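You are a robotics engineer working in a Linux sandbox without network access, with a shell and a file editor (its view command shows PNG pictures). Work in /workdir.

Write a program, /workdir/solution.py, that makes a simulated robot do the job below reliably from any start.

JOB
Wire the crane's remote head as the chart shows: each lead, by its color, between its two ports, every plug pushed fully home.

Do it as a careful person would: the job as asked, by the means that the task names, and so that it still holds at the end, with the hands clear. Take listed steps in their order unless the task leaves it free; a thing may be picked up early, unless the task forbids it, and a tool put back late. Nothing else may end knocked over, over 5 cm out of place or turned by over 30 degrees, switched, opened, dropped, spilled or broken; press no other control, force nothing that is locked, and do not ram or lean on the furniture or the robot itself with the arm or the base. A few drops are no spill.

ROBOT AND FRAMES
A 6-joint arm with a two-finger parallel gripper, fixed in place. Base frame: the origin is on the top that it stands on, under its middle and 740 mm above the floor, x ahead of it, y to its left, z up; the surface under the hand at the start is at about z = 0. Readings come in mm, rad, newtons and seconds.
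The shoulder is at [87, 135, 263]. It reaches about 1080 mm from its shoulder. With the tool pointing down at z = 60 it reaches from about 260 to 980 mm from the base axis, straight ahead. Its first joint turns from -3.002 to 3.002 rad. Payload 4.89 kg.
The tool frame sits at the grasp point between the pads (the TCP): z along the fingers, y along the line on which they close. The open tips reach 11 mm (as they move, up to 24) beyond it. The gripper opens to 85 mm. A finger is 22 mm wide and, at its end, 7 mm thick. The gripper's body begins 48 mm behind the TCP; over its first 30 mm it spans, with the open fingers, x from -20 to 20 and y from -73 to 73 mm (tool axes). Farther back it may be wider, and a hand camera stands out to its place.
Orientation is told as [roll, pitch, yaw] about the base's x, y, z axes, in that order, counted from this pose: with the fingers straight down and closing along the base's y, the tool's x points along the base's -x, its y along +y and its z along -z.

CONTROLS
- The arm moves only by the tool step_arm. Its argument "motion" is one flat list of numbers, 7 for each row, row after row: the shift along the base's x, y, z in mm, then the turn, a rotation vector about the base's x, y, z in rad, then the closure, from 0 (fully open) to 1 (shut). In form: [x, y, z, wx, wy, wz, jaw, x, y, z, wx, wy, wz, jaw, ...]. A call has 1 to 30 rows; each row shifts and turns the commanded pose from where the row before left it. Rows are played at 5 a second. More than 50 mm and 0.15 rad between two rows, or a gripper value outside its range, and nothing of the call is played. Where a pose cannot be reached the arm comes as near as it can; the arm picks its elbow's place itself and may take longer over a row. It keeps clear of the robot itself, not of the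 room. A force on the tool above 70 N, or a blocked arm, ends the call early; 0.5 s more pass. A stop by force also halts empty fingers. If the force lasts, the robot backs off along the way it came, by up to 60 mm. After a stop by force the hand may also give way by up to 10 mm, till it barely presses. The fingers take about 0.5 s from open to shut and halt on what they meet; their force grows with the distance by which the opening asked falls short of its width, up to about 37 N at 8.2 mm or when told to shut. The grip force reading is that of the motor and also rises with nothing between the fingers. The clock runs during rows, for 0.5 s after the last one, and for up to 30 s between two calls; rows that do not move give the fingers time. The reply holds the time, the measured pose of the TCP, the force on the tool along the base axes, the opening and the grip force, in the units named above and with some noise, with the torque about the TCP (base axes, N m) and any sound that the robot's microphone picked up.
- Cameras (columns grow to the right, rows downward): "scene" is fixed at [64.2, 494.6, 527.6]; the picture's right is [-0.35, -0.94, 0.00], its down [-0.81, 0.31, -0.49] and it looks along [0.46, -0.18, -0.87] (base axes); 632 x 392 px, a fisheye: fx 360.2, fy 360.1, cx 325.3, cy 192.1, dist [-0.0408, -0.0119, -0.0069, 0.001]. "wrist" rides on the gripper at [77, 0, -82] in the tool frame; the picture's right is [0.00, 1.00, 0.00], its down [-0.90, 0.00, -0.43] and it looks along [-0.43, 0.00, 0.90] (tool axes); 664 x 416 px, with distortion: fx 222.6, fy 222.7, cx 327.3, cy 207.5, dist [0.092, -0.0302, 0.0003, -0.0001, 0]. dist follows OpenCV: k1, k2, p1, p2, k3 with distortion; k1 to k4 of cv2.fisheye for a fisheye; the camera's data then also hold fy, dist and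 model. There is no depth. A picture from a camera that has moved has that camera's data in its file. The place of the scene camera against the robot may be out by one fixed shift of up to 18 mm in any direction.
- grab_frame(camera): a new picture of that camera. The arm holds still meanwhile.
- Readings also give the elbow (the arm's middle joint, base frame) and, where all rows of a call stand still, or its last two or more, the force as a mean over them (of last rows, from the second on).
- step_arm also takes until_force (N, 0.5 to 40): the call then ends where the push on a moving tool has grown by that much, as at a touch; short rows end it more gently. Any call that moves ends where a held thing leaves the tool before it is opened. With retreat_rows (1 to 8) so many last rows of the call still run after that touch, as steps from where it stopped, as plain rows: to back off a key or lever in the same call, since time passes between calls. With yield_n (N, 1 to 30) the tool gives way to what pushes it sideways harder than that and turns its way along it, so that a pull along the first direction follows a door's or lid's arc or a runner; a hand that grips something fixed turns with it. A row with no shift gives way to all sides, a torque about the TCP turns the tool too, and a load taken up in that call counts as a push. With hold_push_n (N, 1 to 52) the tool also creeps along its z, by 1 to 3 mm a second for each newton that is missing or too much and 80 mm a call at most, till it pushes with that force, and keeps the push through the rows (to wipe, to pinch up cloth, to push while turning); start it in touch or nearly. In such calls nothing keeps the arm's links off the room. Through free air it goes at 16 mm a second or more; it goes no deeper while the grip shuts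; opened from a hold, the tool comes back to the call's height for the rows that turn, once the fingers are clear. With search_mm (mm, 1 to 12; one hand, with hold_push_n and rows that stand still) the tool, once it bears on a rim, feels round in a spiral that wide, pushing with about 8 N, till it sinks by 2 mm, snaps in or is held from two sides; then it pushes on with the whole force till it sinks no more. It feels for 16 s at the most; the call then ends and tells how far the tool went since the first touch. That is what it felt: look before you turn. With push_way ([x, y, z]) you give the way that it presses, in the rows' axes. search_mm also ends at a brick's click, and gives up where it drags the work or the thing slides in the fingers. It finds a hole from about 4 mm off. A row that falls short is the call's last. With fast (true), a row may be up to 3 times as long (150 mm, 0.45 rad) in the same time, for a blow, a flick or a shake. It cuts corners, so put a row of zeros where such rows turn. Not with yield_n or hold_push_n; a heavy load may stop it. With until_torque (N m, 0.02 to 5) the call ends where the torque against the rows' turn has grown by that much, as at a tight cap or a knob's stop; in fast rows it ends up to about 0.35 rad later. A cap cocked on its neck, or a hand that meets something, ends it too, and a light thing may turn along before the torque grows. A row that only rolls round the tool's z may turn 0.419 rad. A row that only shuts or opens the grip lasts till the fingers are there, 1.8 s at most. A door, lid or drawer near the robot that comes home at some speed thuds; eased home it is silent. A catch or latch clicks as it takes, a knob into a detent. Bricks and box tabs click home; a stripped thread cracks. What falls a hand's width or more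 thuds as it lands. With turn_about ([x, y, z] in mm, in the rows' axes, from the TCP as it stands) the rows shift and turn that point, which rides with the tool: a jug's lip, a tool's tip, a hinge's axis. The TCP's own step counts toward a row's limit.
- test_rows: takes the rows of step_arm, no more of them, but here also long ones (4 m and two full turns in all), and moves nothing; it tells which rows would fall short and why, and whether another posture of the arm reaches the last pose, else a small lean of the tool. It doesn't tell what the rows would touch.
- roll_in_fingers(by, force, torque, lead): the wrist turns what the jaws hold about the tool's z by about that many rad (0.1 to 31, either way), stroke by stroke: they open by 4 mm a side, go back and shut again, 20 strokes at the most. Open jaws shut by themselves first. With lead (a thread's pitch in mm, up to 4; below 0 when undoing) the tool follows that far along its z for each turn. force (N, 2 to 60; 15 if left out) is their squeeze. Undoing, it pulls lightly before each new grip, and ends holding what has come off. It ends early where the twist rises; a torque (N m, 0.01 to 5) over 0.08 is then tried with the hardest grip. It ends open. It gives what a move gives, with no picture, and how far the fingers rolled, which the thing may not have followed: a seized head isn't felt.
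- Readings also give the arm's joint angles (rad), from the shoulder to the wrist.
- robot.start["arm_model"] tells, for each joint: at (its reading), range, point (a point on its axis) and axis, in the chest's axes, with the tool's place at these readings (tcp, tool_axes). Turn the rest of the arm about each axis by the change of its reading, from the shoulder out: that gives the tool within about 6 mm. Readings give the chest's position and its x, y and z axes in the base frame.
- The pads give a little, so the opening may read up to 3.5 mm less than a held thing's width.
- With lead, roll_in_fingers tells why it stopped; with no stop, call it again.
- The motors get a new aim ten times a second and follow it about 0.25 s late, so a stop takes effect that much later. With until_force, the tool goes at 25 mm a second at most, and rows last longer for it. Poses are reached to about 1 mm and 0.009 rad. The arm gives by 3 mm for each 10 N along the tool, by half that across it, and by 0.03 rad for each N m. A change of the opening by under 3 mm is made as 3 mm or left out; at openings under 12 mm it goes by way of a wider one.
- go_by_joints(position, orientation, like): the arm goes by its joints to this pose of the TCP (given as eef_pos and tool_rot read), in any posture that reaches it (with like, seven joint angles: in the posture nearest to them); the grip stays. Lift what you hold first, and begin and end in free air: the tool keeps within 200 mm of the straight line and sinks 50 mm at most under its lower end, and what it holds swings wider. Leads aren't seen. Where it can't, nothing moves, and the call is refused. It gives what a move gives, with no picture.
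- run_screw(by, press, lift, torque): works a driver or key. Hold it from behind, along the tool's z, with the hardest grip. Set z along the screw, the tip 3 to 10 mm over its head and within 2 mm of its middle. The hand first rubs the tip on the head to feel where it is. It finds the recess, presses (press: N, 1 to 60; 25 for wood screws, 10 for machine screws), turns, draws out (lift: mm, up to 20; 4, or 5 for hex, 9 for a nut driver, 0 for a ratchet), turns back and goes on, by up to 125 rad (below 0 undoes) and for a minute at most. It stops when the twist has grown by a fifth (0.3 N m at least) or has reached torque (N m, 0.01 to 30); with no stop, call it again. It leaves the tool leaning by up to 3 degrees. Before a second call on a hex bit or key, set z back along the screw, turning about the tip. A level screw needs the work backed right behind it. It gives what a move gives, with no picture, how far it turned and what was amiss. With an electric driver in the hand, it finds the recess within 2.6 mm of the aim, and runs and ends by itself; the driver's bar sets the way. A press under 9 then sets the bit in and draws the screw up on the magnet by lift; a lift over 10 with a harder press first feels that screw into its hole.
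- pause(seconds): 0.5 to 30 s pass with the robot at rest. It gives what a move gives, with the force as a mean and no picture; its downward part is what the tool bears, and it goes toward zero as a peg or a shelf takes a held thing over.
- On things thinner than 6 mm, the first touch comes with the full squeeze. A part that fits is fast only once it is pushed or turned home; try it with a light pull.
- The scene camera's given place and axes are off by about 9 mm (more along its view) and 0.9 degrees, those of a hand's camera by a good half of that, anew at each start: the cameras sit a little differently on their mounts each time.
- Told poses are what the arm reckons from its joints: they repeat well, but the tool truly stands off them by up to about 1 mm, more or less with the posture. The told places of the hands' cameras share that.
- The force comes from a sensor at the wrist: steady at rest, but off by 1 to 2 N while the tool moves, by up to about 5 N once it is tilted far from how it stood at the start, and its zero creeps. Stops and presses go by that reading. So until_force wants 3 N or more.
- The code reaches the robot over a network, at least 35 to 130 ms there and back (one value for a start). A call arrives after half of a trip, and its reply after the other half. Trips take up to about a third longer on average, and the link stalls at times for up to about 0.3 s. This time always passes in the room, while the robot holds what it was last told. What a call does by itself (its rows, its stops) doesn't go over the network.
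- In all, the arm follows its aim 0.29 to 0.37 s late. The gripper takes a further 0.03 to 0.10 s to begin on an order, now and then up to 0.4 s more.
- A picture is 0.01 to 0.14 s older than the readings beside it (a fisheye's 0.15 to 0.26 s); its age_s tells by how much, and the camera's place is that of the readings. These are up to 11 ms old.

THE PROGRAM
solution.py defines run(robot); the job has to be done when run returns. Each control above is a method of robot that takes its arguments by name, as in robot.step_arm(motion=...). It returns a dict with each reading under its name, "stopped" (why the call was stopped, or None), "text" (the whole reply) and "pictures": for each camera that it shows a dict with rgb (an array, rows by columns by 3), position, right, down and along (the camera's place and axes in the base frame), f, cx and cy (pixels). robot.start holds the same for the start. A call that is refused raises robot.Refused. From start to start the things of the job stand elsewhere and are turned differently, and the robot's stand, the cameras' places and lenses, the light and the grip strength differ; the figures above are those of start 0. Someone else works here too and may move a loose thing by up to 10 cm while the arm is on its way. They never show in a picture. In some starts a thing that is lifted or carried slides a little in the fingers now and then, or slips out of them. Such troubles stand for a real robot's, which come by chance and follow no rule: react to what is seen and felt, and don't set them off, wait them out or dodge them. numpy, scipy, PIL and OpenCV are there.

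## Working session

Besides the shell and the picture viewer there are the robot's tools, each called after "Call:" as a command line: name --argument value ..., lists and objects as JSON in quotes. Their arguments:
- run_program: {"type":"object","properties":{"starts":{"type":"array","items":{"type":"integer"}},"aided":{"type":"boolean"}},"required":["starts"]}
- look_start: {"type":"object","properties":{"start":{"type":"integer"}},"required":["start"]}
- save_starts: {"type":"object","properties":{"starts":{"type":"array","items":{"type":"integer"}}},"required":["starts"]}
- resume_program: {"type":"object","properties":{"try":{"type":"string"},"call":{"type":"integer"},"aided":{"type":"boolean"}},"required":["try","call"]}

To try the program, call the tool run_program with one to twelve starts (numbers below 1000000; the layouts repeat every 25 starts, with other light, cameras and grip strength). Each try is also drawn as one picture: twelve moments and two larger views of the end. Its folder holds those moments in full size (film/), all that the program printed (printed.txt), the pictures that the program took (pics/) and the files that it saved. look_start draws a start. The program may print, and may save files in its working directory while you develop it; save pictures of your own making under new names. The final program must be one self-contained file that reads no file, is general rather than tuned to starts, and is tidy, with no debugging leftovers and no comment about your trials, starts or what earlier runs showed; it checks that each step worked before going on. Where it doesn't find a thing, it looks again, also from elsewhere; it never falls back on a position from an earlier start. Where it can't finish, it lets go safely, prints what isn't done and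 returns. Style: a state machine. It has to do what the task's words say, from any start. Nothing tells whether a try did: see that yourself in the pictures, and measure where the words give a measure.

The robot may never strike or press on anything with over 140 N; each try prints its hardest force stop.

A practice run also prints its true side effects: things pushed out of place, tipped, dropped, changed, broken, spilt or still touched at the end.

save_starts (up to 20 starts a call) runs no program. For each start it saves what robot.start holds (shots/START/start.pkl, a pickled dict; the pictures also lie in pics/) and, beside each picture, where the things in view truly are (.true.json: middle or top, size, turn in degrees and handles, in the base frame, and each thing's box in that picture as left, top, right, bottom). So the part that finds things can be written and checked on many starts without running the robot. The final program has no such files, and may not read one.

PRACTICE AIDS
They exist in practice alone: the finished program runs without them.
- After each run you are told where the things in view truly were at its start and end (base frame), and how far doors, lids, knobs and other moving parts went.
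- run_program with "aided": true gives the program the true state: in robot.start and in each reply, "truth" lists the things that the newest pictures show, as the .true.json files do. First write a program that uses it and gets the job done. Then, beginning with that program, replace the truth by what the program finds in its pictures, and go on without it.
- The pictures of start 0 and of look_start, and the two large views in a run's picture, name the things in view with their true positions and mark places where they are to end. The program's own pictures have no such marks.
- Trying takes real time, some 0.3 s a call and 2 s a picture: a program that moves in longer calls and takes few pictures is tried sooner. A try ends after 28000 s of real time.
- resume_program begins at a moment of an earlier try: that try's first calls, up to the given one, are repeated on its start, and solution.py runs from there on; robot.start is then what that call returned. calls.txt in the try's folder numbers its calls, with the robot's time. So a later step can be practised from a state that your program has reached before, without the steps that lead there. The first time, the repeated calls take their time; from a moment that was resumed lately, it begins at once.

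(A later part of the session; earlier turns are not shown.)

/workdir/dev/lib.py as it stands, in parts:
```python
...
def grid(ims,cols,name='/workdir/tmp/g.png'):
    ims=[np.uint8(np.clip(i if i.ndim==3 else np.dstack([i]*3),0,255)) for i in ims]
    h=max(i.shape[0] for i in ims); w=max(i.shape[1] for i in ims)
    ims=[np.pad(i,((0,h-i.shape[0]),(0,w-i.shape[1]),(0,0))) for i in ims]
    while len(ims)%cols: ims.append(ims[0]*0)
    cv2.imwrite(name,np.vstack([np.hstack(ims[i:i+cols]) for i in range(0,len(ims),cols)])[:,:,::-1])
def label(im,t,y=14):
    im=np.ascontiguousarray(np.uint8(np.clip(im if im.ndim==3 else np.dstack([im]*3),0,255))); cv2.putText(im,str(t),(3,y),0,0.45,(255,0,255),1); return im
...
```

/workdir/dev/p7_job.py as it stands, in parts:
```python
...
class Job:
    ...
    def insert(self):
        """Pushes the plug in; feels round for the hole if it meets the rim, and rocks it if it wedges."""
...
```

View /workdir/runs/081_start515/film.png

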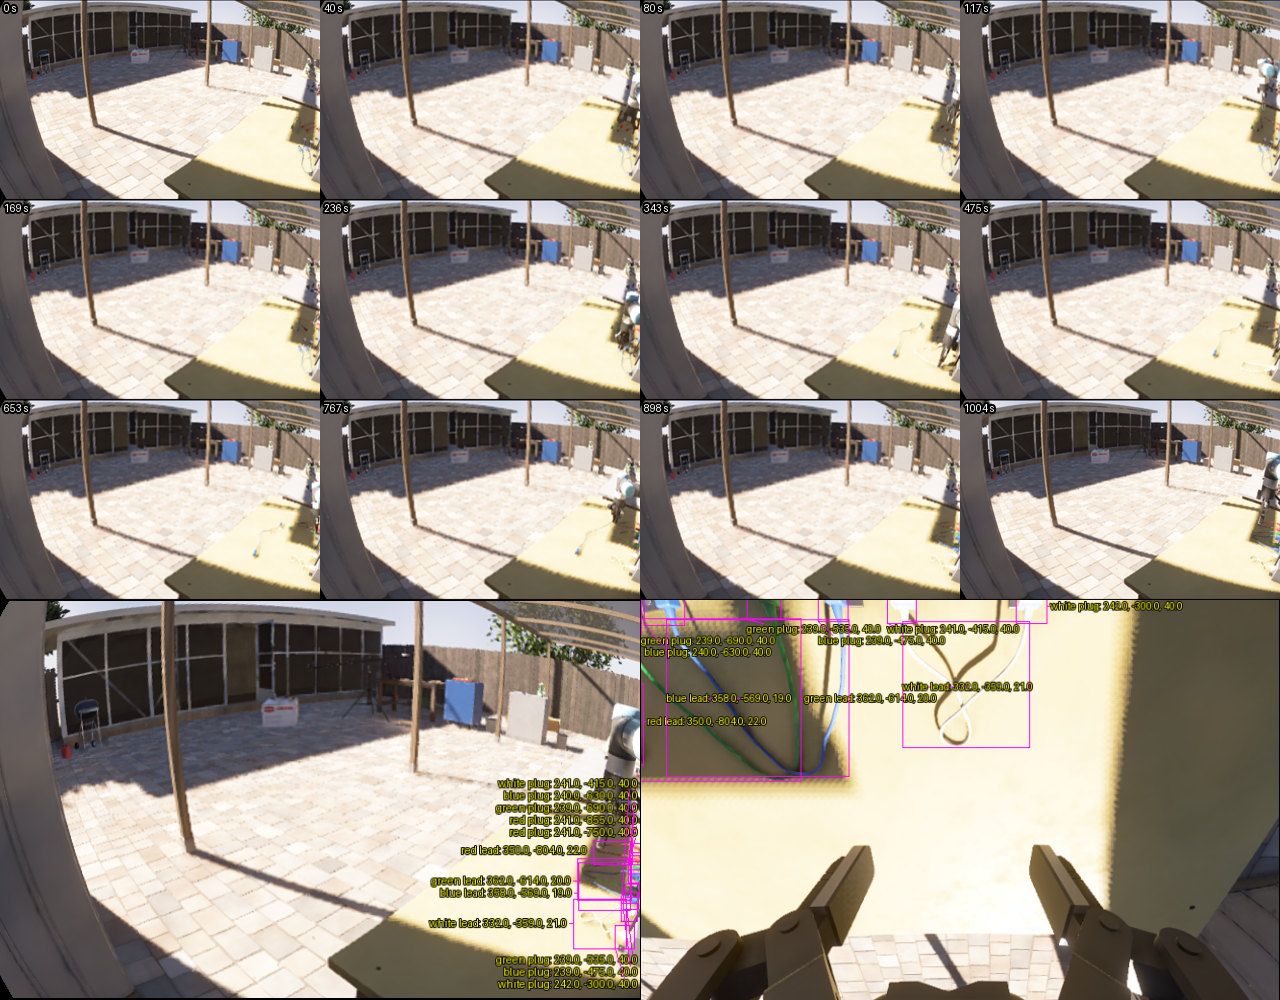

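Call:
run_program --starts '[600,601,602,603,604,605,606,607,608,609,610,611]'

```text
start 600: the program ran to its end; ended at 666 s after 454 calls; force stops 0; side effects: none; picture: runs/082_start600/film.png
truly, at the start (base frame, mm): red lead middle [781.0, 295.0, 3.0]; red plug middle [678.0, 345.0, 7.0], turned 77.0 degrees; red plug middle [666.0, 295.0, 7.0], turned 77.0 degrees; green lead middle [726.0, 425.0, 3.0]; green plug middle [598.0, 457.0, 7.0], turned 88.0 degrees; green plug middle [596.0, 405.0, 7.0], turned 88.0 degrees; blue lead middle [379.0, 549.0, 3.0]; blue plug middle [500.0, 499.0, 7.0], turned -124.0 degrees; blue plug middle [471.0, 456.0, 7.0], turned -124.0 degrees; white lead middle [336.0, 317.0, 3.0]; white plug middle [447.0, 347.0, 7.0], turned -89.0 degrees; white plug middle [449.0, 295.0, 7.0], turned -89.0 degrees; wiring chart middle [520.0, -19.0, 183.0], turned 180.0 degrees
truly, at the end (base frame, mm): red lead middle [752.0, 350.0, 22.0]; red plug middle [700.0, 241.0, 40.0], turned -180.0 degrees; red plug middle [805.0, 241.0, 40.0], turned -180.0 degrees; green lead middle [564.0, 362.0, 20.0]; green plug middle [485.0, 240.0, 40.0], turned 180.0 degrees; green plug middle [640.0, 239.0, 40.0], turned -180.0 degrees; blue lead middle [502.0, 362.0, 21.0]; blue plug middle [580.0, 239.0, 40.0], turned -180.0 degrees; blue plug middle [425.0, 239.0, 40.0], turned -180.0 degrees; white lead middle [307.0, 349.0, 22.0]; white plug middle [365.0, 242.0, 40.0], turned -180.0 degrees; white plug middle [250.0, 241.0, 40.0], turned 180.0 degrees
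All eight plugs are home.

start 601: the program ran to its end; ended at 1198 s after 738 calls; force stops 0; side effects: none; picture: runs/082_start601/film.png
truly, at the start (base frame, mm): red lead middle [246.0, -721.0, 3.0]; red plug middle [238.0, -606.0, 7.0], turned 17.0 degrees; red plug middle [188.0, -622.0, 7.0], turned 17.0 degrees; green lead middle [394.0, -791.0, 3.0]; green plug middle [392.0, -659.0, 7.0], turned 12.0 degrees; green plug middle [341.0, -670.0, 7.0], turned 12.0 degrees; blue lead middle [323.0, -379.0, 3.0]; blue plug middle [301.0, -508.0, 7.0], turned 159.0 degrees; blue plug middle [253.0, -490.0, 7.0], turned 159.0 degrees; white lead middle [335.0, -470.0, 10.0]; white plug middle [349.0, -583.0, 7.0], turned 169.0 degrees; white plug middle [298.0, -573.0, 7.0], turned 169.0 degrees
truly, at the end (base frame, mm): red lead middle [250.0, -802.0, 22.0]; red plug middle [141.0, -750.0, 40.0], turned 90.0 degrees; red plug middle [141.0, -855.0, 40.0], turned 90.0 degrees; green lead middle [254.0, -632.0, 20.0]; green plug middle [139.0, -535.0, 40.0], turned 90.0 degrees; green plug middle [139.0, -690.0, 40.0], turned 90.0 degrees; blue lead middle [194.0, -581.0, 21.0]; blue plug middle [139.0, -630.0, 40.0], turned -90.0 degrees; blue plug middle [139.0, -475.0, 40.0], turned -90.0 degrees; white lead middle [246.0, -351.0, 25.0]; white plug middle [141.0, -415.0, 40.0], turned 90.0 degrees; white plug middle [141.0, -300.0, 40.0], turned 90.0 degrees
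All eight plugs are home.

start 602: the program ran to its end; ended at 2668 s after 1690 calls; force stops 0; side effects: none; picture: runs/082_start602/film.png
truly, at the start (base frame, mm): red lead middle [761.0, 302.0, 4.0]; red plug middle [663.0, 362.0, 7.0], turned 72.0 degrees; red plug middle [646.0, 313.0, 7.0], turned 71.0 degrees; green lead middle [650.0, 358.0, 3.0]; green plug middle [538.0, 428.0, 7.0], turned 69.0 degrees; green plug middle [520.0, 380.0, 7.0], turned 69.0 degrees; blue lead middle [312.0, 393.0, 4.0]; blue plug middle [427.0, 451.0, 7.0], turned -77.0 degrees; blue plug middle [445.0, 401.0, 7.0], turned -73.0 degrees; white lead middle [271.0, 357.0, 4.0]; white plug middle [382.0, 320.0, 7.0], turned -117.0 degrees; white plug middle [352.0, 281.0, 7.0], turned -120.0 degrees; wiring chart middle [520.0, -19.0, 183.0], turned 180.0 degrees
truly, at the end (base frame, mm): red lead middle [751.0, 349.0, 20.0]; red plug middle [700.0, 241.0, 40.0], turned 180.0 degrees; red plug middle [805.0, 241.0, 40.0], turned 180.0 degrees; green lead middle [562.0, 362.0, 20.0]; green plug middle [485.0, 239.0, 40.0], turned 180.0 degrees; green plug middle [640.0, 239.0, 40.0], turned -180.0 degrees; blue lead middle [506.0, 361.0, 19.0]; blue plug middle [580.0, 239.0, 40.0], turned 180.0 degrees; blue plug middle [425.0, 240.0, 40.0], turned -180.0 degrees; white lead middle [307.0, 333.0, 21.0]; white plug middle [250.0, 241.0, 40.0], turned -180.0 degrees; white plug middle [365.0, 241.0, 40.0], turned 180.0 degrees
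All eight plugs are home.

start 603: the program ran to its end; ended at 848 s after 561 calls; force stops 0; side effects: none; picture: runs/082_start603/film.png
truly, at the start (base frame, mm): red lead middle [758.0, -333.0, 3.0]; red plug middle [711.0, -228.0, 7.0], turned 37.0 degrees; red plug middle [669.0, -259.0, 7.0], turned 37.0 degrees; green lead middle [620.0, -215.0, 3.0]; green plug middle [559.0, -164.0, 7.0], turned 15.0 degrees; green plug middle [509.0, -177.0, 7.0], turned 15.0 degrees; blue lead middle [462.0, 38.0, 3.0]; blue plug middle [587.0, -2.0, 7.0], turned -119.0 degrees; blue plug middle [562.0, -47.0, 7.0], turned -119.0 degrees; white lead middle [552.0, -58.0, 3.0]; white plug middle [657.0, -97.0, 7.0], turned -157.0 degrees; white plug middle [609.0, -117.0, 7.0], turned -157.0 degrees
truly, at the end (base frame, mm): red lead middle [744.0, -320.0, 22.0]; red plug middle [630.0, -360.0, 40.0], turned 135.0 degrees; red plug middle [704.0, -434.0, 40.0], turned 135.0 degrees; green lead middle [584.0, -162.0, 21.0]; green plug middle [477.0, -209.0, 40.0], turned 135.0 degrees; green plug middle [586.0, -318.0, 40.0], turned 135.0 degrees; blue lead middle [575.0, -134.0, 25.0]; blue plug middle [435.0, -167.0, 40.0], turned -45.0 degrees; blue plug middle [544.0, -276.0, 40.0], turned -45.0 degrees; white lead middle [394.0, 6.0, 23.0]; white plug middle [393.0, -123.0, 40.0], turned 135.0 degrees; white plug middle [312.0, -41.0, 40.0], turned 135.0 degrees
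All eight plugs are home.

start 604: the program ran to its end; ended at 761 s after 483 calls; force stops 0; side effects: none; picture: runs/082_start604/film.png
truly, at the start (base frame, mm): red lead middle [827.0, 310.0, 3.0]; red plug middle [735.0, 379.0, 7.0], turned 66.0 degrees; red plug middle [714.0, 331.0, 7.0], turned 66.0 degrees; green lead middle [711.0, 384.0, 3.0]; green plug middle [582.0, 410.0, 7.0], turned 90.0 degrees; green plug middle [582.0, 358.0, 7.0], turned 90.0 degrees; blue lead middle [261.0, 356.0, 3.0]; blue plug middle [389.0, 387.0, 7.0], turned -88.0 degrees; blue plug middle [391.0, 335.0, 7.0], turned -88.0 degrees; white lead middle [400.0, 334.0, 3.0]; white plug middle [514.0, 350.0, 7.0], turned -95.0 degrees; white plug middle [509.0, 298.0, 7.0], turned -95.0 degrees; wiring chart middle [541.0, -20.0, 183.0], turned 180.0 degrees
truly, at the end (base frame, mm): red lead middle [752.0, 350.0, 22.0]; green lead middle [565.0, 362.0, 20.0]; green plug middle [485.0, 240.0, 40.0], turned -180.0 degrees; green plug middle [640.0, 240.0, 40.0], turned -180.0 degrees; blue lead middle [501.0, 362.0, 25.0]; blue plug middle [425.0, 240.0, 40.0], turned 0.0 degrees; blue plug middle [580.0, 240.0, 40.0], turned 0.0 degrees; white lead middle [308.0, 349.0, 21.0]; white plug middle [365.0, 242.0, 40.0], turned -180.0 degrees; white plug middle [250.0, 242.0, 40.0], turned 180.0 degrees
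All eight plugs are home.

start 605: the program ran to its end; ended at 920 s after 563 calls; force stops 0; side effects: none; picture: runs/082_start605/film.png
truly, at the start (base frame, mm): red lead middle [678.0, 345.0, 4.0]; red plug middle [563.0, 357.0, 7.0], turned 95.0 degrees; red plug middle [571.0, 306.0, 7.0], turned 96.0 degrees; green lead middle [671.0, 359.0, 4.0]; green plug middle [581.0, 453.0, 7.0], turned 61.0 degrees; green plug middle [548.0, 410.0, 7.0], turned 53.0 degrees; blue lead middle [252.0, 334.0, 3.0]; blue plug middle [341.0, 430.0, 7.0], turned -54.0 degrees; blue plug middle [371.0, 388.0, 7.0], turned -54.0 degrees; white lead middle [347.0, 342.0, 4.0]; white plug middle [462.0, 364.0, 7.0], turned -98.0 degrees; white plug middle [455.0, 312.0, 7.0], turned -98.0 degrees; wiring chart middle [520.0, -18.0, 183.0], turned -180.0 degrees
truly, at the end (base frame, mm): red lead middle [752.0, 350.0, 22.0]; green lead middle [565.0, 362.0, 20.0]; green plug middle [485.0, 240.0, 40.0], turned 180.0 degrees; green plug middle [640.0, 240.0, 40.0], turned -180.0 degrees; blue lead middle [497.0, 359.0, 23.0]; blue plug middle [580.0, 240.0, 40.0], turned 0.0 degrees; blue plug middle [425.0, 240.0, 40.0], turned 180.0 degrees; white lead middle [300.0, 348.0, 21.0]; white plug middle [365.0, 242.0, 40.0], turned -180.0 degrees; white plug middle [250.0, 242.0, 40.0], turned -180.0 degrees
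All eight plugs are home.

start 606: the program ran to its end; ended at 768 s after 512 calls; force stops 0; side effects: none; picture: runs/082_start606/film.png
truly, at the start (base frame, mm): red lead middle [823.0, -366.0, 3.0]; red plug middle [720.0, -315.0, 7.0], turned 77.0 degrees; red plug middle [708.0, -365.0, 7.0], turned 77.0 degrees; green lead middle [603.0, -272.0, 3.0]; green plug middle [565.0, -152.0, 7.0], turned 20.0 degrees; green plug middle [516.0, -170.0, 7.0], turned 20.0 degrees; blue lead middle [547.0, 113.0, 3.0]; blue plug middle [612.0, -1.0, 7.0], turned -162.0 degrees; blue plug middle [563.0, -18.0, 7.0], turned -162.0 degrees; white lead middle [411.0, 10.0, 3.0]; white plug middle [507.0, -53.0, 7.0], turned -137.0 degrees; white plug middle [469.0, -89.0, 7.0], turned -137.0 degrees
truly, at the end (base frame, mm): red lead middle [742.0, -320.0, 20.0]; green lead middle [612.0, -172.0, 20.0]; green plug middle [477.0, -209.0, 40.0], turned 135.0 degrees; green plug middle [586.0, -319.0, 40.0], turned 135.0 degrees; blue lead middle [575.0, -134.0, 21.0]; blue plug middle [544.0, -276.0, 40.0], turned 135.0 degrees; blue plug middle [434.0, -167.0, 40.0], turned 135.0 degrees; white lead middle [429.0, -6.0, 22.0]; white plug middle [394.0, -123.0, 40.0], turned 135.0 degrees; white plug middle [312.0, -41.0, 40.0], turned 135.0 degrees
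All eight plugs are home.

start 607: the program ran to its end; ended at 749 s after 467 calls; force stops 0; side effects: none; picture: runs/082_start607/film.png
truly, at the start (base frame, mm): red lead middle [328.0, -823.0, 4.0]; green lead middle [370.0, -813.0, 4.0]; green plug middle [472.0, -736.0, 7.0], turned -39.0 degrees; green plug middle [435.0, -694.0, 7.0], turned -36.0 degrees; blue lead middle [460.0, -382.0, 3.0]; blue plug middle [403.0, -501.0, 7.0], turned 142.0 degrees; blue plug middle [361.0, -469.0, 7.0], turned 142.0 degrees; white lead middle [296.0, -454.0, 3.0]; white plug middle [351.0, -555.0, 7.0], turned -165.0 degrees; white plug middle [301.0, -569.0, 7.0], turned -165.0 degrees
truly, at the end (base frame, mm): red lead middle [348.0, -796.0, 28.0]; red plug middle [241.0, -750.0, 40.0], turned 90.0 degrees; green lead middle [360.0, -620.0, 19.0]; green plug middle [239.0, -535.0, 40.0], turned 90.0 degrees; green plug middle [239.0, -690.0, 40.0], turned 90.0 degrees; blue lead middle [362.0, -551.0, 21.0]; blue plug middle [239.0, -630.0, 40.0], turned 90.0 degrees; blue plug middle [239.0, -475.0, 40.0], turned 90.0 degrees; white lead middle [348.0, -356.0, 22.0]; white plug middle [241.0, -415.0, 40.0], turned 90.0 degrees; white plug middle [241.0, -300.0, 40.0], turned 90.0 degrees
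All eight plugs are home.

start 608: the program ran to its end; ended at 754 s after 469 calls; force stops 0; side effects: none; picture: runs/082_start608/film.png
truly, at the start (base frame, mm): red lead middle [385.0, -827.0, 3.0]; red plug middle [364.0, -714.0, 7.0], turned 23.0 degrees; red plug middle [317.0, -734.0, 7.0], turned 23.0 degrees; green lead middle [275.0, -685.0, 5.0]; green plug middle [340.0, -577.0, 7.0], turned -28.0 degrees; green plug middle [294.0, -553.0, 7.0], turned -28.0 degrees; blue lead middle [405.0, -417.0, 4.0]; blue plug middle [499.0, -508.0, 7.0], turned -145.0 degrees; blue plug middle [457.0, -538.0, 7.0], turned -146.0 degrees; white lead middle [356.0, -378.0, 4.0]; white plug middle [345.0, -492.0, 7.0], turned 163.0 degrees; white plug middle [296.0, -475.0, 7.0], turned 161.0 degrees
truly, at the end (base frame, mm): red lead middle [350.0, -802.0, 22.0]; green lead middle [362.0, -609.0, 20.0]; green plug middle [239.0, -535.0, 40.0], turned 90.0 degrees; green plug middle [240.0, -690.0, 40.0], turned 90.0 degrees; blue lead middle [362.0, -551.0, 21.0]; blue plug middle [239.0, -630.0, 40.0], turned 90.0 degrees; blue plug middle [239.0, -475.0, 40.0], turned 90.0 degrees; white lead middle [348.0, -359.0, 20.0]; white plug middle [241.0, -415.0, 40.0], turned 90.0 degrees; white plug middle [241.0, -300.0, 40.0], turned 90.0 degrees
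All eight plugs are home.

start 609: the program ran to its end; ended at 898 s after 531 calls; force stops 0; side effects: none; picture: runs/082_start609/film.png
truly, at the start (base frame, mm): red lead middle [259.0, -840.0, 12.0]; red plug middle [317.0, -756.0, 6.0], turned -37.0 degrees; red plug middle [276.0, -724.0, 6.0], turned -37.0 degrees; green lead middle [370.0, -769.0, 3.0]; green plug middle [462.0, -676.0, 7.0], turned -33.0 degrees; green plug middle [419.0, -647.0, 7.0], turned -33.0 degrees; blue lead middle [396.0, -440.0, 3.0]; blue plug middle [335.0, -504.0, 7.0], turned 170.0 degrees; blue plug middle [284.0, -495.0, 7.0], turned 170.0 degrees; white lead middle [359.0, -318.0, 3.0]; white plug middle [358.0, -433.0, 6.0], turned 166.0 degrees; white plug middle [308.0, -421.0, 6.0], turned 166.0 degrees; wiring chart middle [-19.0, -570.0, 183.0], turned 90.0 degrees
truly, at the end (base frame, mm): red lead middle [346.0, -783.0, 27.0]; red plug middle [241.0, -750.0, 40.0], turned 90.0 degrees; red plug middle [241.0, -855.0, 40.0], turned 90.0 degrees; green lead middle [361.0, -614.0, 18.0]; green plug middle [239.0, -535.0, 40.0], turned 90.0 degrees; green plug middle [239.0, -690.0, 40.0], turned 90.0 degrees; blue lead middle [334.0, -598.0, 19.0]; blue plug middle [239.0, -630.0, 40.0], turned 90.0 degrees; blue plug middle [239.0, -475.0, 40.0], turned 90.0 degrees; white lead middle [349.0, -357.0, 22.0]; white plug middle [241.0, -415.0, 40.0], turned 90.0 degrees; white plug middle [242.0, -300.0, 40.0], turned 90.0 degrees
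All eight plugs are home.

start 610: the program ran to its end; ended at 900 s after 537 calls; force stops 0; side effects: none; picture: runs/082_start610/film.png
truly, at the start (base frame, mm): red lead middle [292.0, -830.0, 3.0]; green lead middle [349.0, -708.0, 7.0]; green plug middle [333.0, -639.0, 7.0], turned -28.0 degrees; green plug middle [287.0, -614.0, 7.0], turned -28.0 degrees; blue lead middle [448.0, -297.0, 3.0]; blue plug middle [449.0, -429.0, 7.0], turned 169.0 degrees; blue plug middle [398.0, -419.0, 7.0], turned 169.0 degrees; white lead middle [387.0, -459.0, 3.0]; white plug middle [358.0, -570.0, 6.0], turned 152.0 degrees; white plug middle [312.0, -545.0, 6.0], turned 152.0 degrees
truly, at the end (base frame, mm): red lead middle [348.0, -793.0, 22.0]; green lead middle [291.0, -593.0, 23.0]; green plug middle [239.0, -690.0, 40.0], turned 90.0 degrees; green plug middle [239.0, -535.0, 40.0], turned 90.0 degrees; blue lead middle [361.0, -551.0, 25.0]; blue plug middle [238.0, -475.0, 40.0], turned -90.0 degrees; blue plug middle [239.0, -629.0, 40.0], turned -90.0 degrees; white lead middle [348.0, -357.0, 22.0]; white plug middle [240.0, -415.0, 40.0], turned 90.0 degrees; white plug middle [240.0, -300.0, 40.0], turned 90.0 degrees
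All eight plugs are home.

start 611: the program ran to its end; ended at 826 s after 530 calls; force stops 0; side effects: none; picture: runs/082_start611/film.png
truly, at the start (base frame, mm): red lead middle [325.0, -862.0, 4.0]; red plug middle [331.0, -747.0, 7.0], turned 9.0 degrees; red plug middle [281.0, -756.0, 7.0], turned 8.0 degrees; green lead middle [327.0, -759.0, 3.0]; green plug middle [365.0, -634.0, 7.0], turned -5.0 degrees; green plug middle [313.0, -629.0, 7.0], turned -5.0 degrees; blue lead middle [385.0, -283.0, 3.0]; blue plug middle [431.0, -405.0, 7.0], turned -171.0 degrees; blue plug middle [380.0, -414.0, 7.0], turned -171.0 degrees; white lead middle [381.0, -473.0, 3.0]; white plug middle [441.0, -573.0, 7.0], turned 174.0 degrees; white plug middle [390.0, -568.0, 7.0], turned 174.0 degrees; wiring chart middle [-19.0, -570.0, 183.0], turned 90.0 degrees
truly, at the end (base frame, mm): red lead middle [350.0, -802.0, 22.0]; red plug middle [241.0, -750.0, 40.0], turned 90.0 degrees; red plug middle [241.0, -855.0, 40.0], turned 90.0 degrees; green lead middle [361.0, -618.0, 19.0]; green plug middle [240.0, -535.0, 40.0], turned 90.0 degrees; green plug middle [239.0, -690.0, 40.0], turned 90.0 degrees; blue lead middle [362.0, -551.0, 25.0]; blue plug middle [239.0, -475.0, 40.0], turned -90.0 degrees; blue plug middle [239.0, -630.0, 40.0], turned -90.0 degrees; white lead middle [342.0, -332.0, 22.0]; white plug middle [241.0, -415.0, 40.0], turned 90.0 degrees; white plug middle [241.0, -300.0, 40.0], turned 90.0 degrees
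All eight plugs are home.
```

```bash
cd /workdir; cat tmp/seq.py; cat tmp/mkcal.py; ls runs/082_start602/pics | wc -l; ls runs/082_start604/pics | tail -24 | head -8
```

```text
"""seq.py RUN : lists the pictures of a clean run by pose; seq.py RUN p i,j : shows them; seq.py RUN t i,j : top mosaics"""
import sys; sys.path.insert(0,'/workdir')
from tmp.rp import *
d='/workdir/runs/'+sys.argv[1]; P=load(d); o,a,m=pickle.load(open(d+'/cal.pkl','rb')); rig=Rig(o,a)
V=[view(p,m) for p in P]
calls=[l.split() for l in open(d+'/calls.txt')]; G=[(int(c[0]),float(c[1])) for c in calls if c[-1]=='grab_frame']
def kind(v):
    u,w,z=rig.local(v.place)
    return 'S' if 240<z<300 else 'P' if 190<z<=240 and w<90 else 'c' if z>150 else 'g'
if len(sys.argv)==2:
    s='';last=''
    for i,v in enumerate(V[16:],16):
        k=kind(v); u,w,z=rig.local(v.place); t=rig.local(v.tcp)
        if k!=last: s+=('\n' if k=='S' else ' ')+'%s%d'%(k,i)+('[%d]'%G[i][0] if k=='S' else '(%.0f,%.0f)'%tuple(t[:2]))
        else: s+='.'
        last=k
    print(s)
elif sys.argv[2] in 'pm':
    ims=[]
    for i in map(int,sys.argv[3].split(',')):
        ims.append(label(V[i].rgb,i))
        if sys.argv[2]=='m': S=Survey(V[i],rig); ims.append(showmaps({c:S.map(c) for c in COLOURS},S.table))
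    sc=0.75 if len(ims)>9 else 1
    grid([cv2.resize(np.uint8(np.clip(i,0,255)),None,fx=sc,fy=sc,interpolation=cv2.INTER_AREA) for i in ims],4 if sc<1 else (2 if len(ims) in(2,4) else 3))
else:
    ims=[]
    for i0 in map(int,sys.argv[3].split(',')):
        ii=[i0]
        while ii[-1]+1<len(V) and kind(V[ii[-1]+1])=='S' and len(ii)<9: ii.append(ii[-1]+1)
        X=[V[i] for i in ii]; c=1.8
        u,v=np.meshgrid(np.arange(-520,260,c),np.arange(440,-10,-c)); g=rig.point(u,v,4)
        W=[sample(x.clear(),x.project(g))/np.linalg.norm(g-x.place,axis=-1)**2 for x in X]; I=np.array([sample(x.rgb,x.project(g)) for x in X])
        im=np.take_along_axis(I,np.argmax(W,0)[None,...,None],0)[0].copy(); im=np.uint8(255*(im/255.)**1.4)
        ims.append(label(im,i0))
    grid(ims,min(4,len(ims)))
import sys; sys.path.insert(0,'/workdir')
from tmp.rp import *
for r in sys.argv[1:]:
    d='/workdir/runs/'+r; P=load(d); rig,m=calib(P); pickle.dump((rig.origin,rig.angle,m),open(d+'/cal.pkl','wb')); print(r,rig,m.round(3))
976
399_wrist.json
399_wrist.png
401_wrist.json
401_wrist.png
405_wrist.json
405_wrist.png
429_wrist.json
429_wrist.png
```

```bash
cd /workdir && python tmp/mkcal.py 082_start602 && python tmp/seq.py 082_start602
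```

```text
082_start602 Rig(origin=array([ 6.39221950e+02,  2.29275019e+02, -5.95952112e-01]), angle=np.float64(4.930046075607459e-05)) [-2.476 -3.298  0.443  0.    -0.     0.006]

S16[35].. c19(82,138). P21(72,27) c22(14,80).... P27(-10,78)
S28[86]...... c35(-217,344).. g38(-117,310) P39(94,77)
S40[135].. c43(-333,157).. P46(-218,61) c47(-260,90) g48(-266,93) P49(-205,79)
S50[181].. c53(186,97) P54(218,6) c55(126,35). P57(-29,23) c58(-112,35). P60(-29,23) c61(-112,35). P63(44,1) c64(-40,38). P66(215,-17) c67(213,37). P69(215,-17) c70(213,37) P71(279,17). c73(217,68)
S74[244].. c77(-47,88) P78(-49,24) c79(-129,51)
S80[259]. c82(-259,90) P83(-253,51) c84(-336,34)
S85[272]... c89(-193,219)..
S92[312].... c97(-260,88) P98(-258,51) c99(-339,34)
S100[331]... P104(165,7). c106(71,25). P108(-33,22) c109(-114,51). P111(-44,24) c112(-126,51). P114(45,0) c115(-39,38). P117(-57,23) c118(-141,52)...
S122[411].. c125(39,93) P126(45,-1) c127(-39,38). P129(-30,24) c130(-113,52). P132(206,-1) c133(121,37). P135(206,-2) c136(121,37)
S137[451]. c139(-255,91) P140(-252,51) c141(-335,35)
S142[464]... c146(-99,84) P147(-110,-3) c148(-186,51). P150(219,-17) c151(195,35). P153(-274,53) c154(-350,33) P155(-359,62) c156(-358,159). P158(94,79)..
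S161[554].. c164(-230,110)... P168(-209,35). c170(-275,25) g171(-275,35) P172(-320,78)
S173[604].. c176(-17,82) P177(-26,24) c178(-102,34). P180(43,25) c181(-39,37)
S182[625]..... c188(-67,89) P189(-68,-5) c190(-149,52)...
S194[678].... c199(-402,442).. g202(-344,352)
S203[700].. c206(-32,88) P207(-31,24) c208(-112,50). P210(-238,53) c211(-325,49)
S212[719]..... c218(38,95) P219(44,1) c220(-39,39). P222(-153,50) c223(-241,53)...
S227[779].. c230(-33,89) P231(-32,24) c232(-114,50)...
S236[798].. c239(-36,91) P240(-31,24) c241(-115,50). P243(44,2) c244(-41,38). P246(-237,50) c247(-327,49)
S248[827]..... c254(-167,98) P255(-155,50) c256(-242,53)...
S260[879].. c263(41,93) P264(44,23) c265(-39,37). P267(-30,24) c268(-112,50)
S269[900].. c272(-247,89) P273(-243,50) c274(-326,51)
S275[913].. c278(-166,97) P279(-155,52) c280(-241,53)......
S287[963]........ c296(-246,87) P297(-246,50) c298(-328,52). P300(40,25) c301(-43,38). P303(39,38) c304(-43,70)
S305[1004].. c308(39,94) P309(45,0) c310(-39,38). P312(-27,23) c313(-110,34)
S314[1027]..... c320(-398,442)... P324(-150,51) c325(-238,54)...
S329[1083].. c332(-242,86) P333(-243,49) c334(-323,50). P336(-243,49) c337(-324,51). P339(-29,22) c340(-112,36). P342(44,-0) c343(-40,37)
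S344[1120]..... c350(-97,89) P351(-98,2) c352(-178,53). P354(-154,52) c355(-241,51)......
S362[1187]..... c368(-247,91) P369(-242,51) c370(-326,49)
S371[1205].. c374(-38,89) P375(-36,25) c376(-118,50). P378(37,21) c379(-43,38) P380(-132,51) c381(-122,97). P383(18,17). c385(-45,68)
S386[1243]........ c395(41,93) P396(45,-1) c397(-38,37)...
S401[1304].. c404(40,94) P405(46,1) c406(-39,38). P408(-31,24) c409(-113,52)
S410[1327]..... c416(-425,450).. g419(-397,341)
S420[1351].. c423(-250,91) P424(-242,51) c425(-327,48)
S426[1363]..... c432(-164,99) P433(-154,50) c434(-239,51). P436(-70,-6) c437(-149,53)... g441(-394,346) P442(-205,78)
S443[1425].. c446(-47,188). P448(-76,60) c449(-112,131). P451(-70,78)
S452[1466].. c455(6,250)... P459(-85,78)
S460[1505].. c463(-309,219)... g467(-256,207) P468(-130,76)
S469[1549]... c473(-121,366)... P477(-144,78)........
```

```bash
cd /workdir && cat > tmp/endred.py <<'E'
import sys; sys.path.insert(0,'/workdir')
from tmp.rp import *
import glob
ims=[]
for r in sys.argv[1:]:
    fs=sorted(glob.glob('/workdir/runs/'+r+'/pics/*_wrist.png'),key=lambda f:int(f.split('/')[-1].split('_')[0]))[-8:]
    for f in fs[:2]:
        im=cv2.imread(f)[...,::-1]
        ims.append(label(cv2.resize(im[:240,120:544],None,fx=1,fy=1),r[-3:]))
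grid(ims,4)
E
python tmp/endred.py 082_start604 082_start605 082_start606 082_start607 082_start608 082_start610; cp tmp/g.png tmp/g1.png
```

```text
(no output)
```

View /workdir/tmp/g1.png

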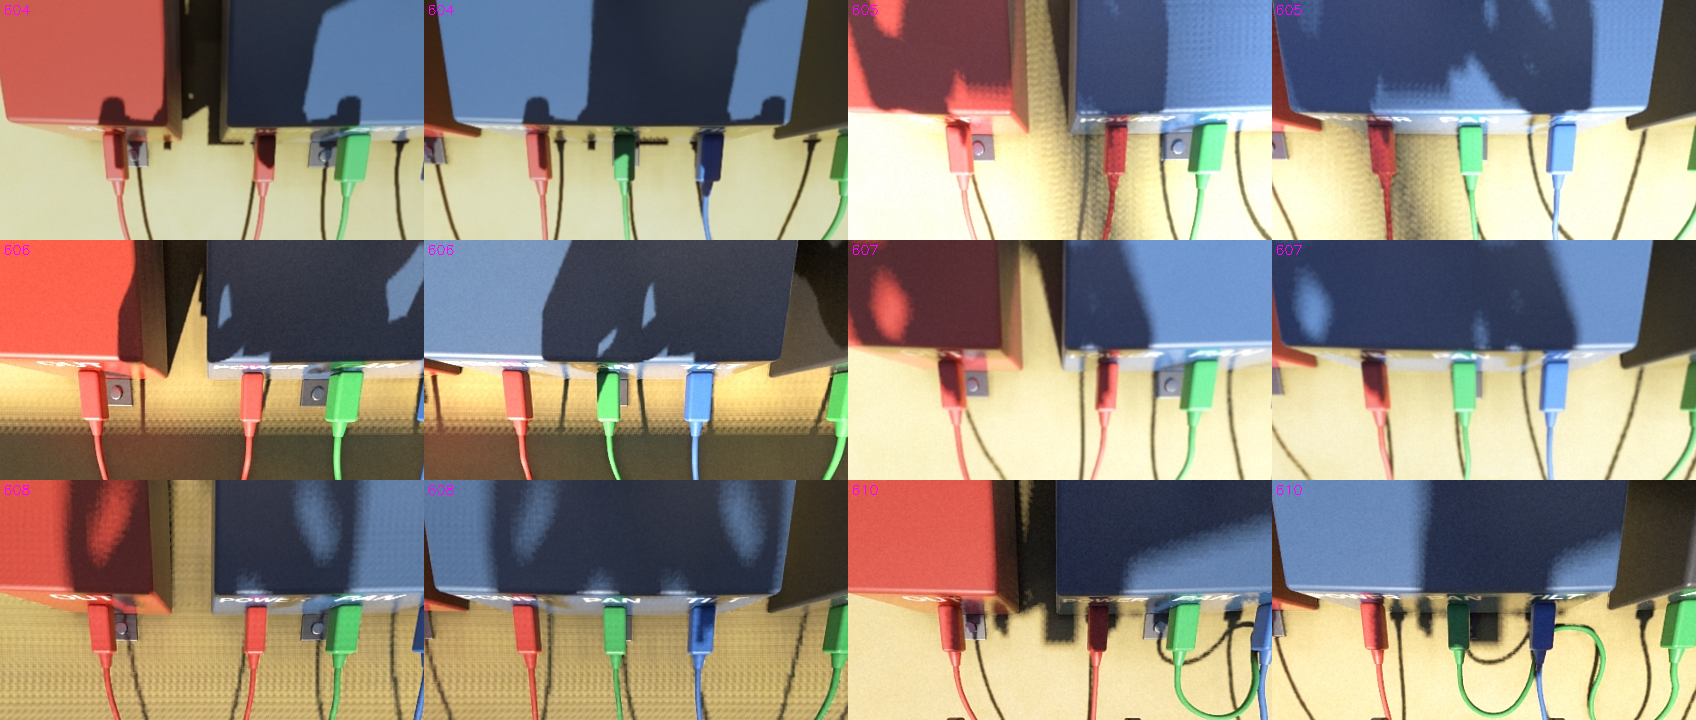

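```bash
cd /workdir && python tmp/seq.py 082_start602 t 16,28,40,50,74,92,161,173,203,320,426,443; cp tmp/g.png tmp/g1.png; python tmp/seq.py 082_start602 m 51,57,76,77; cp tmp/g.png tmp/g2.png
```

```text
(no output)
```

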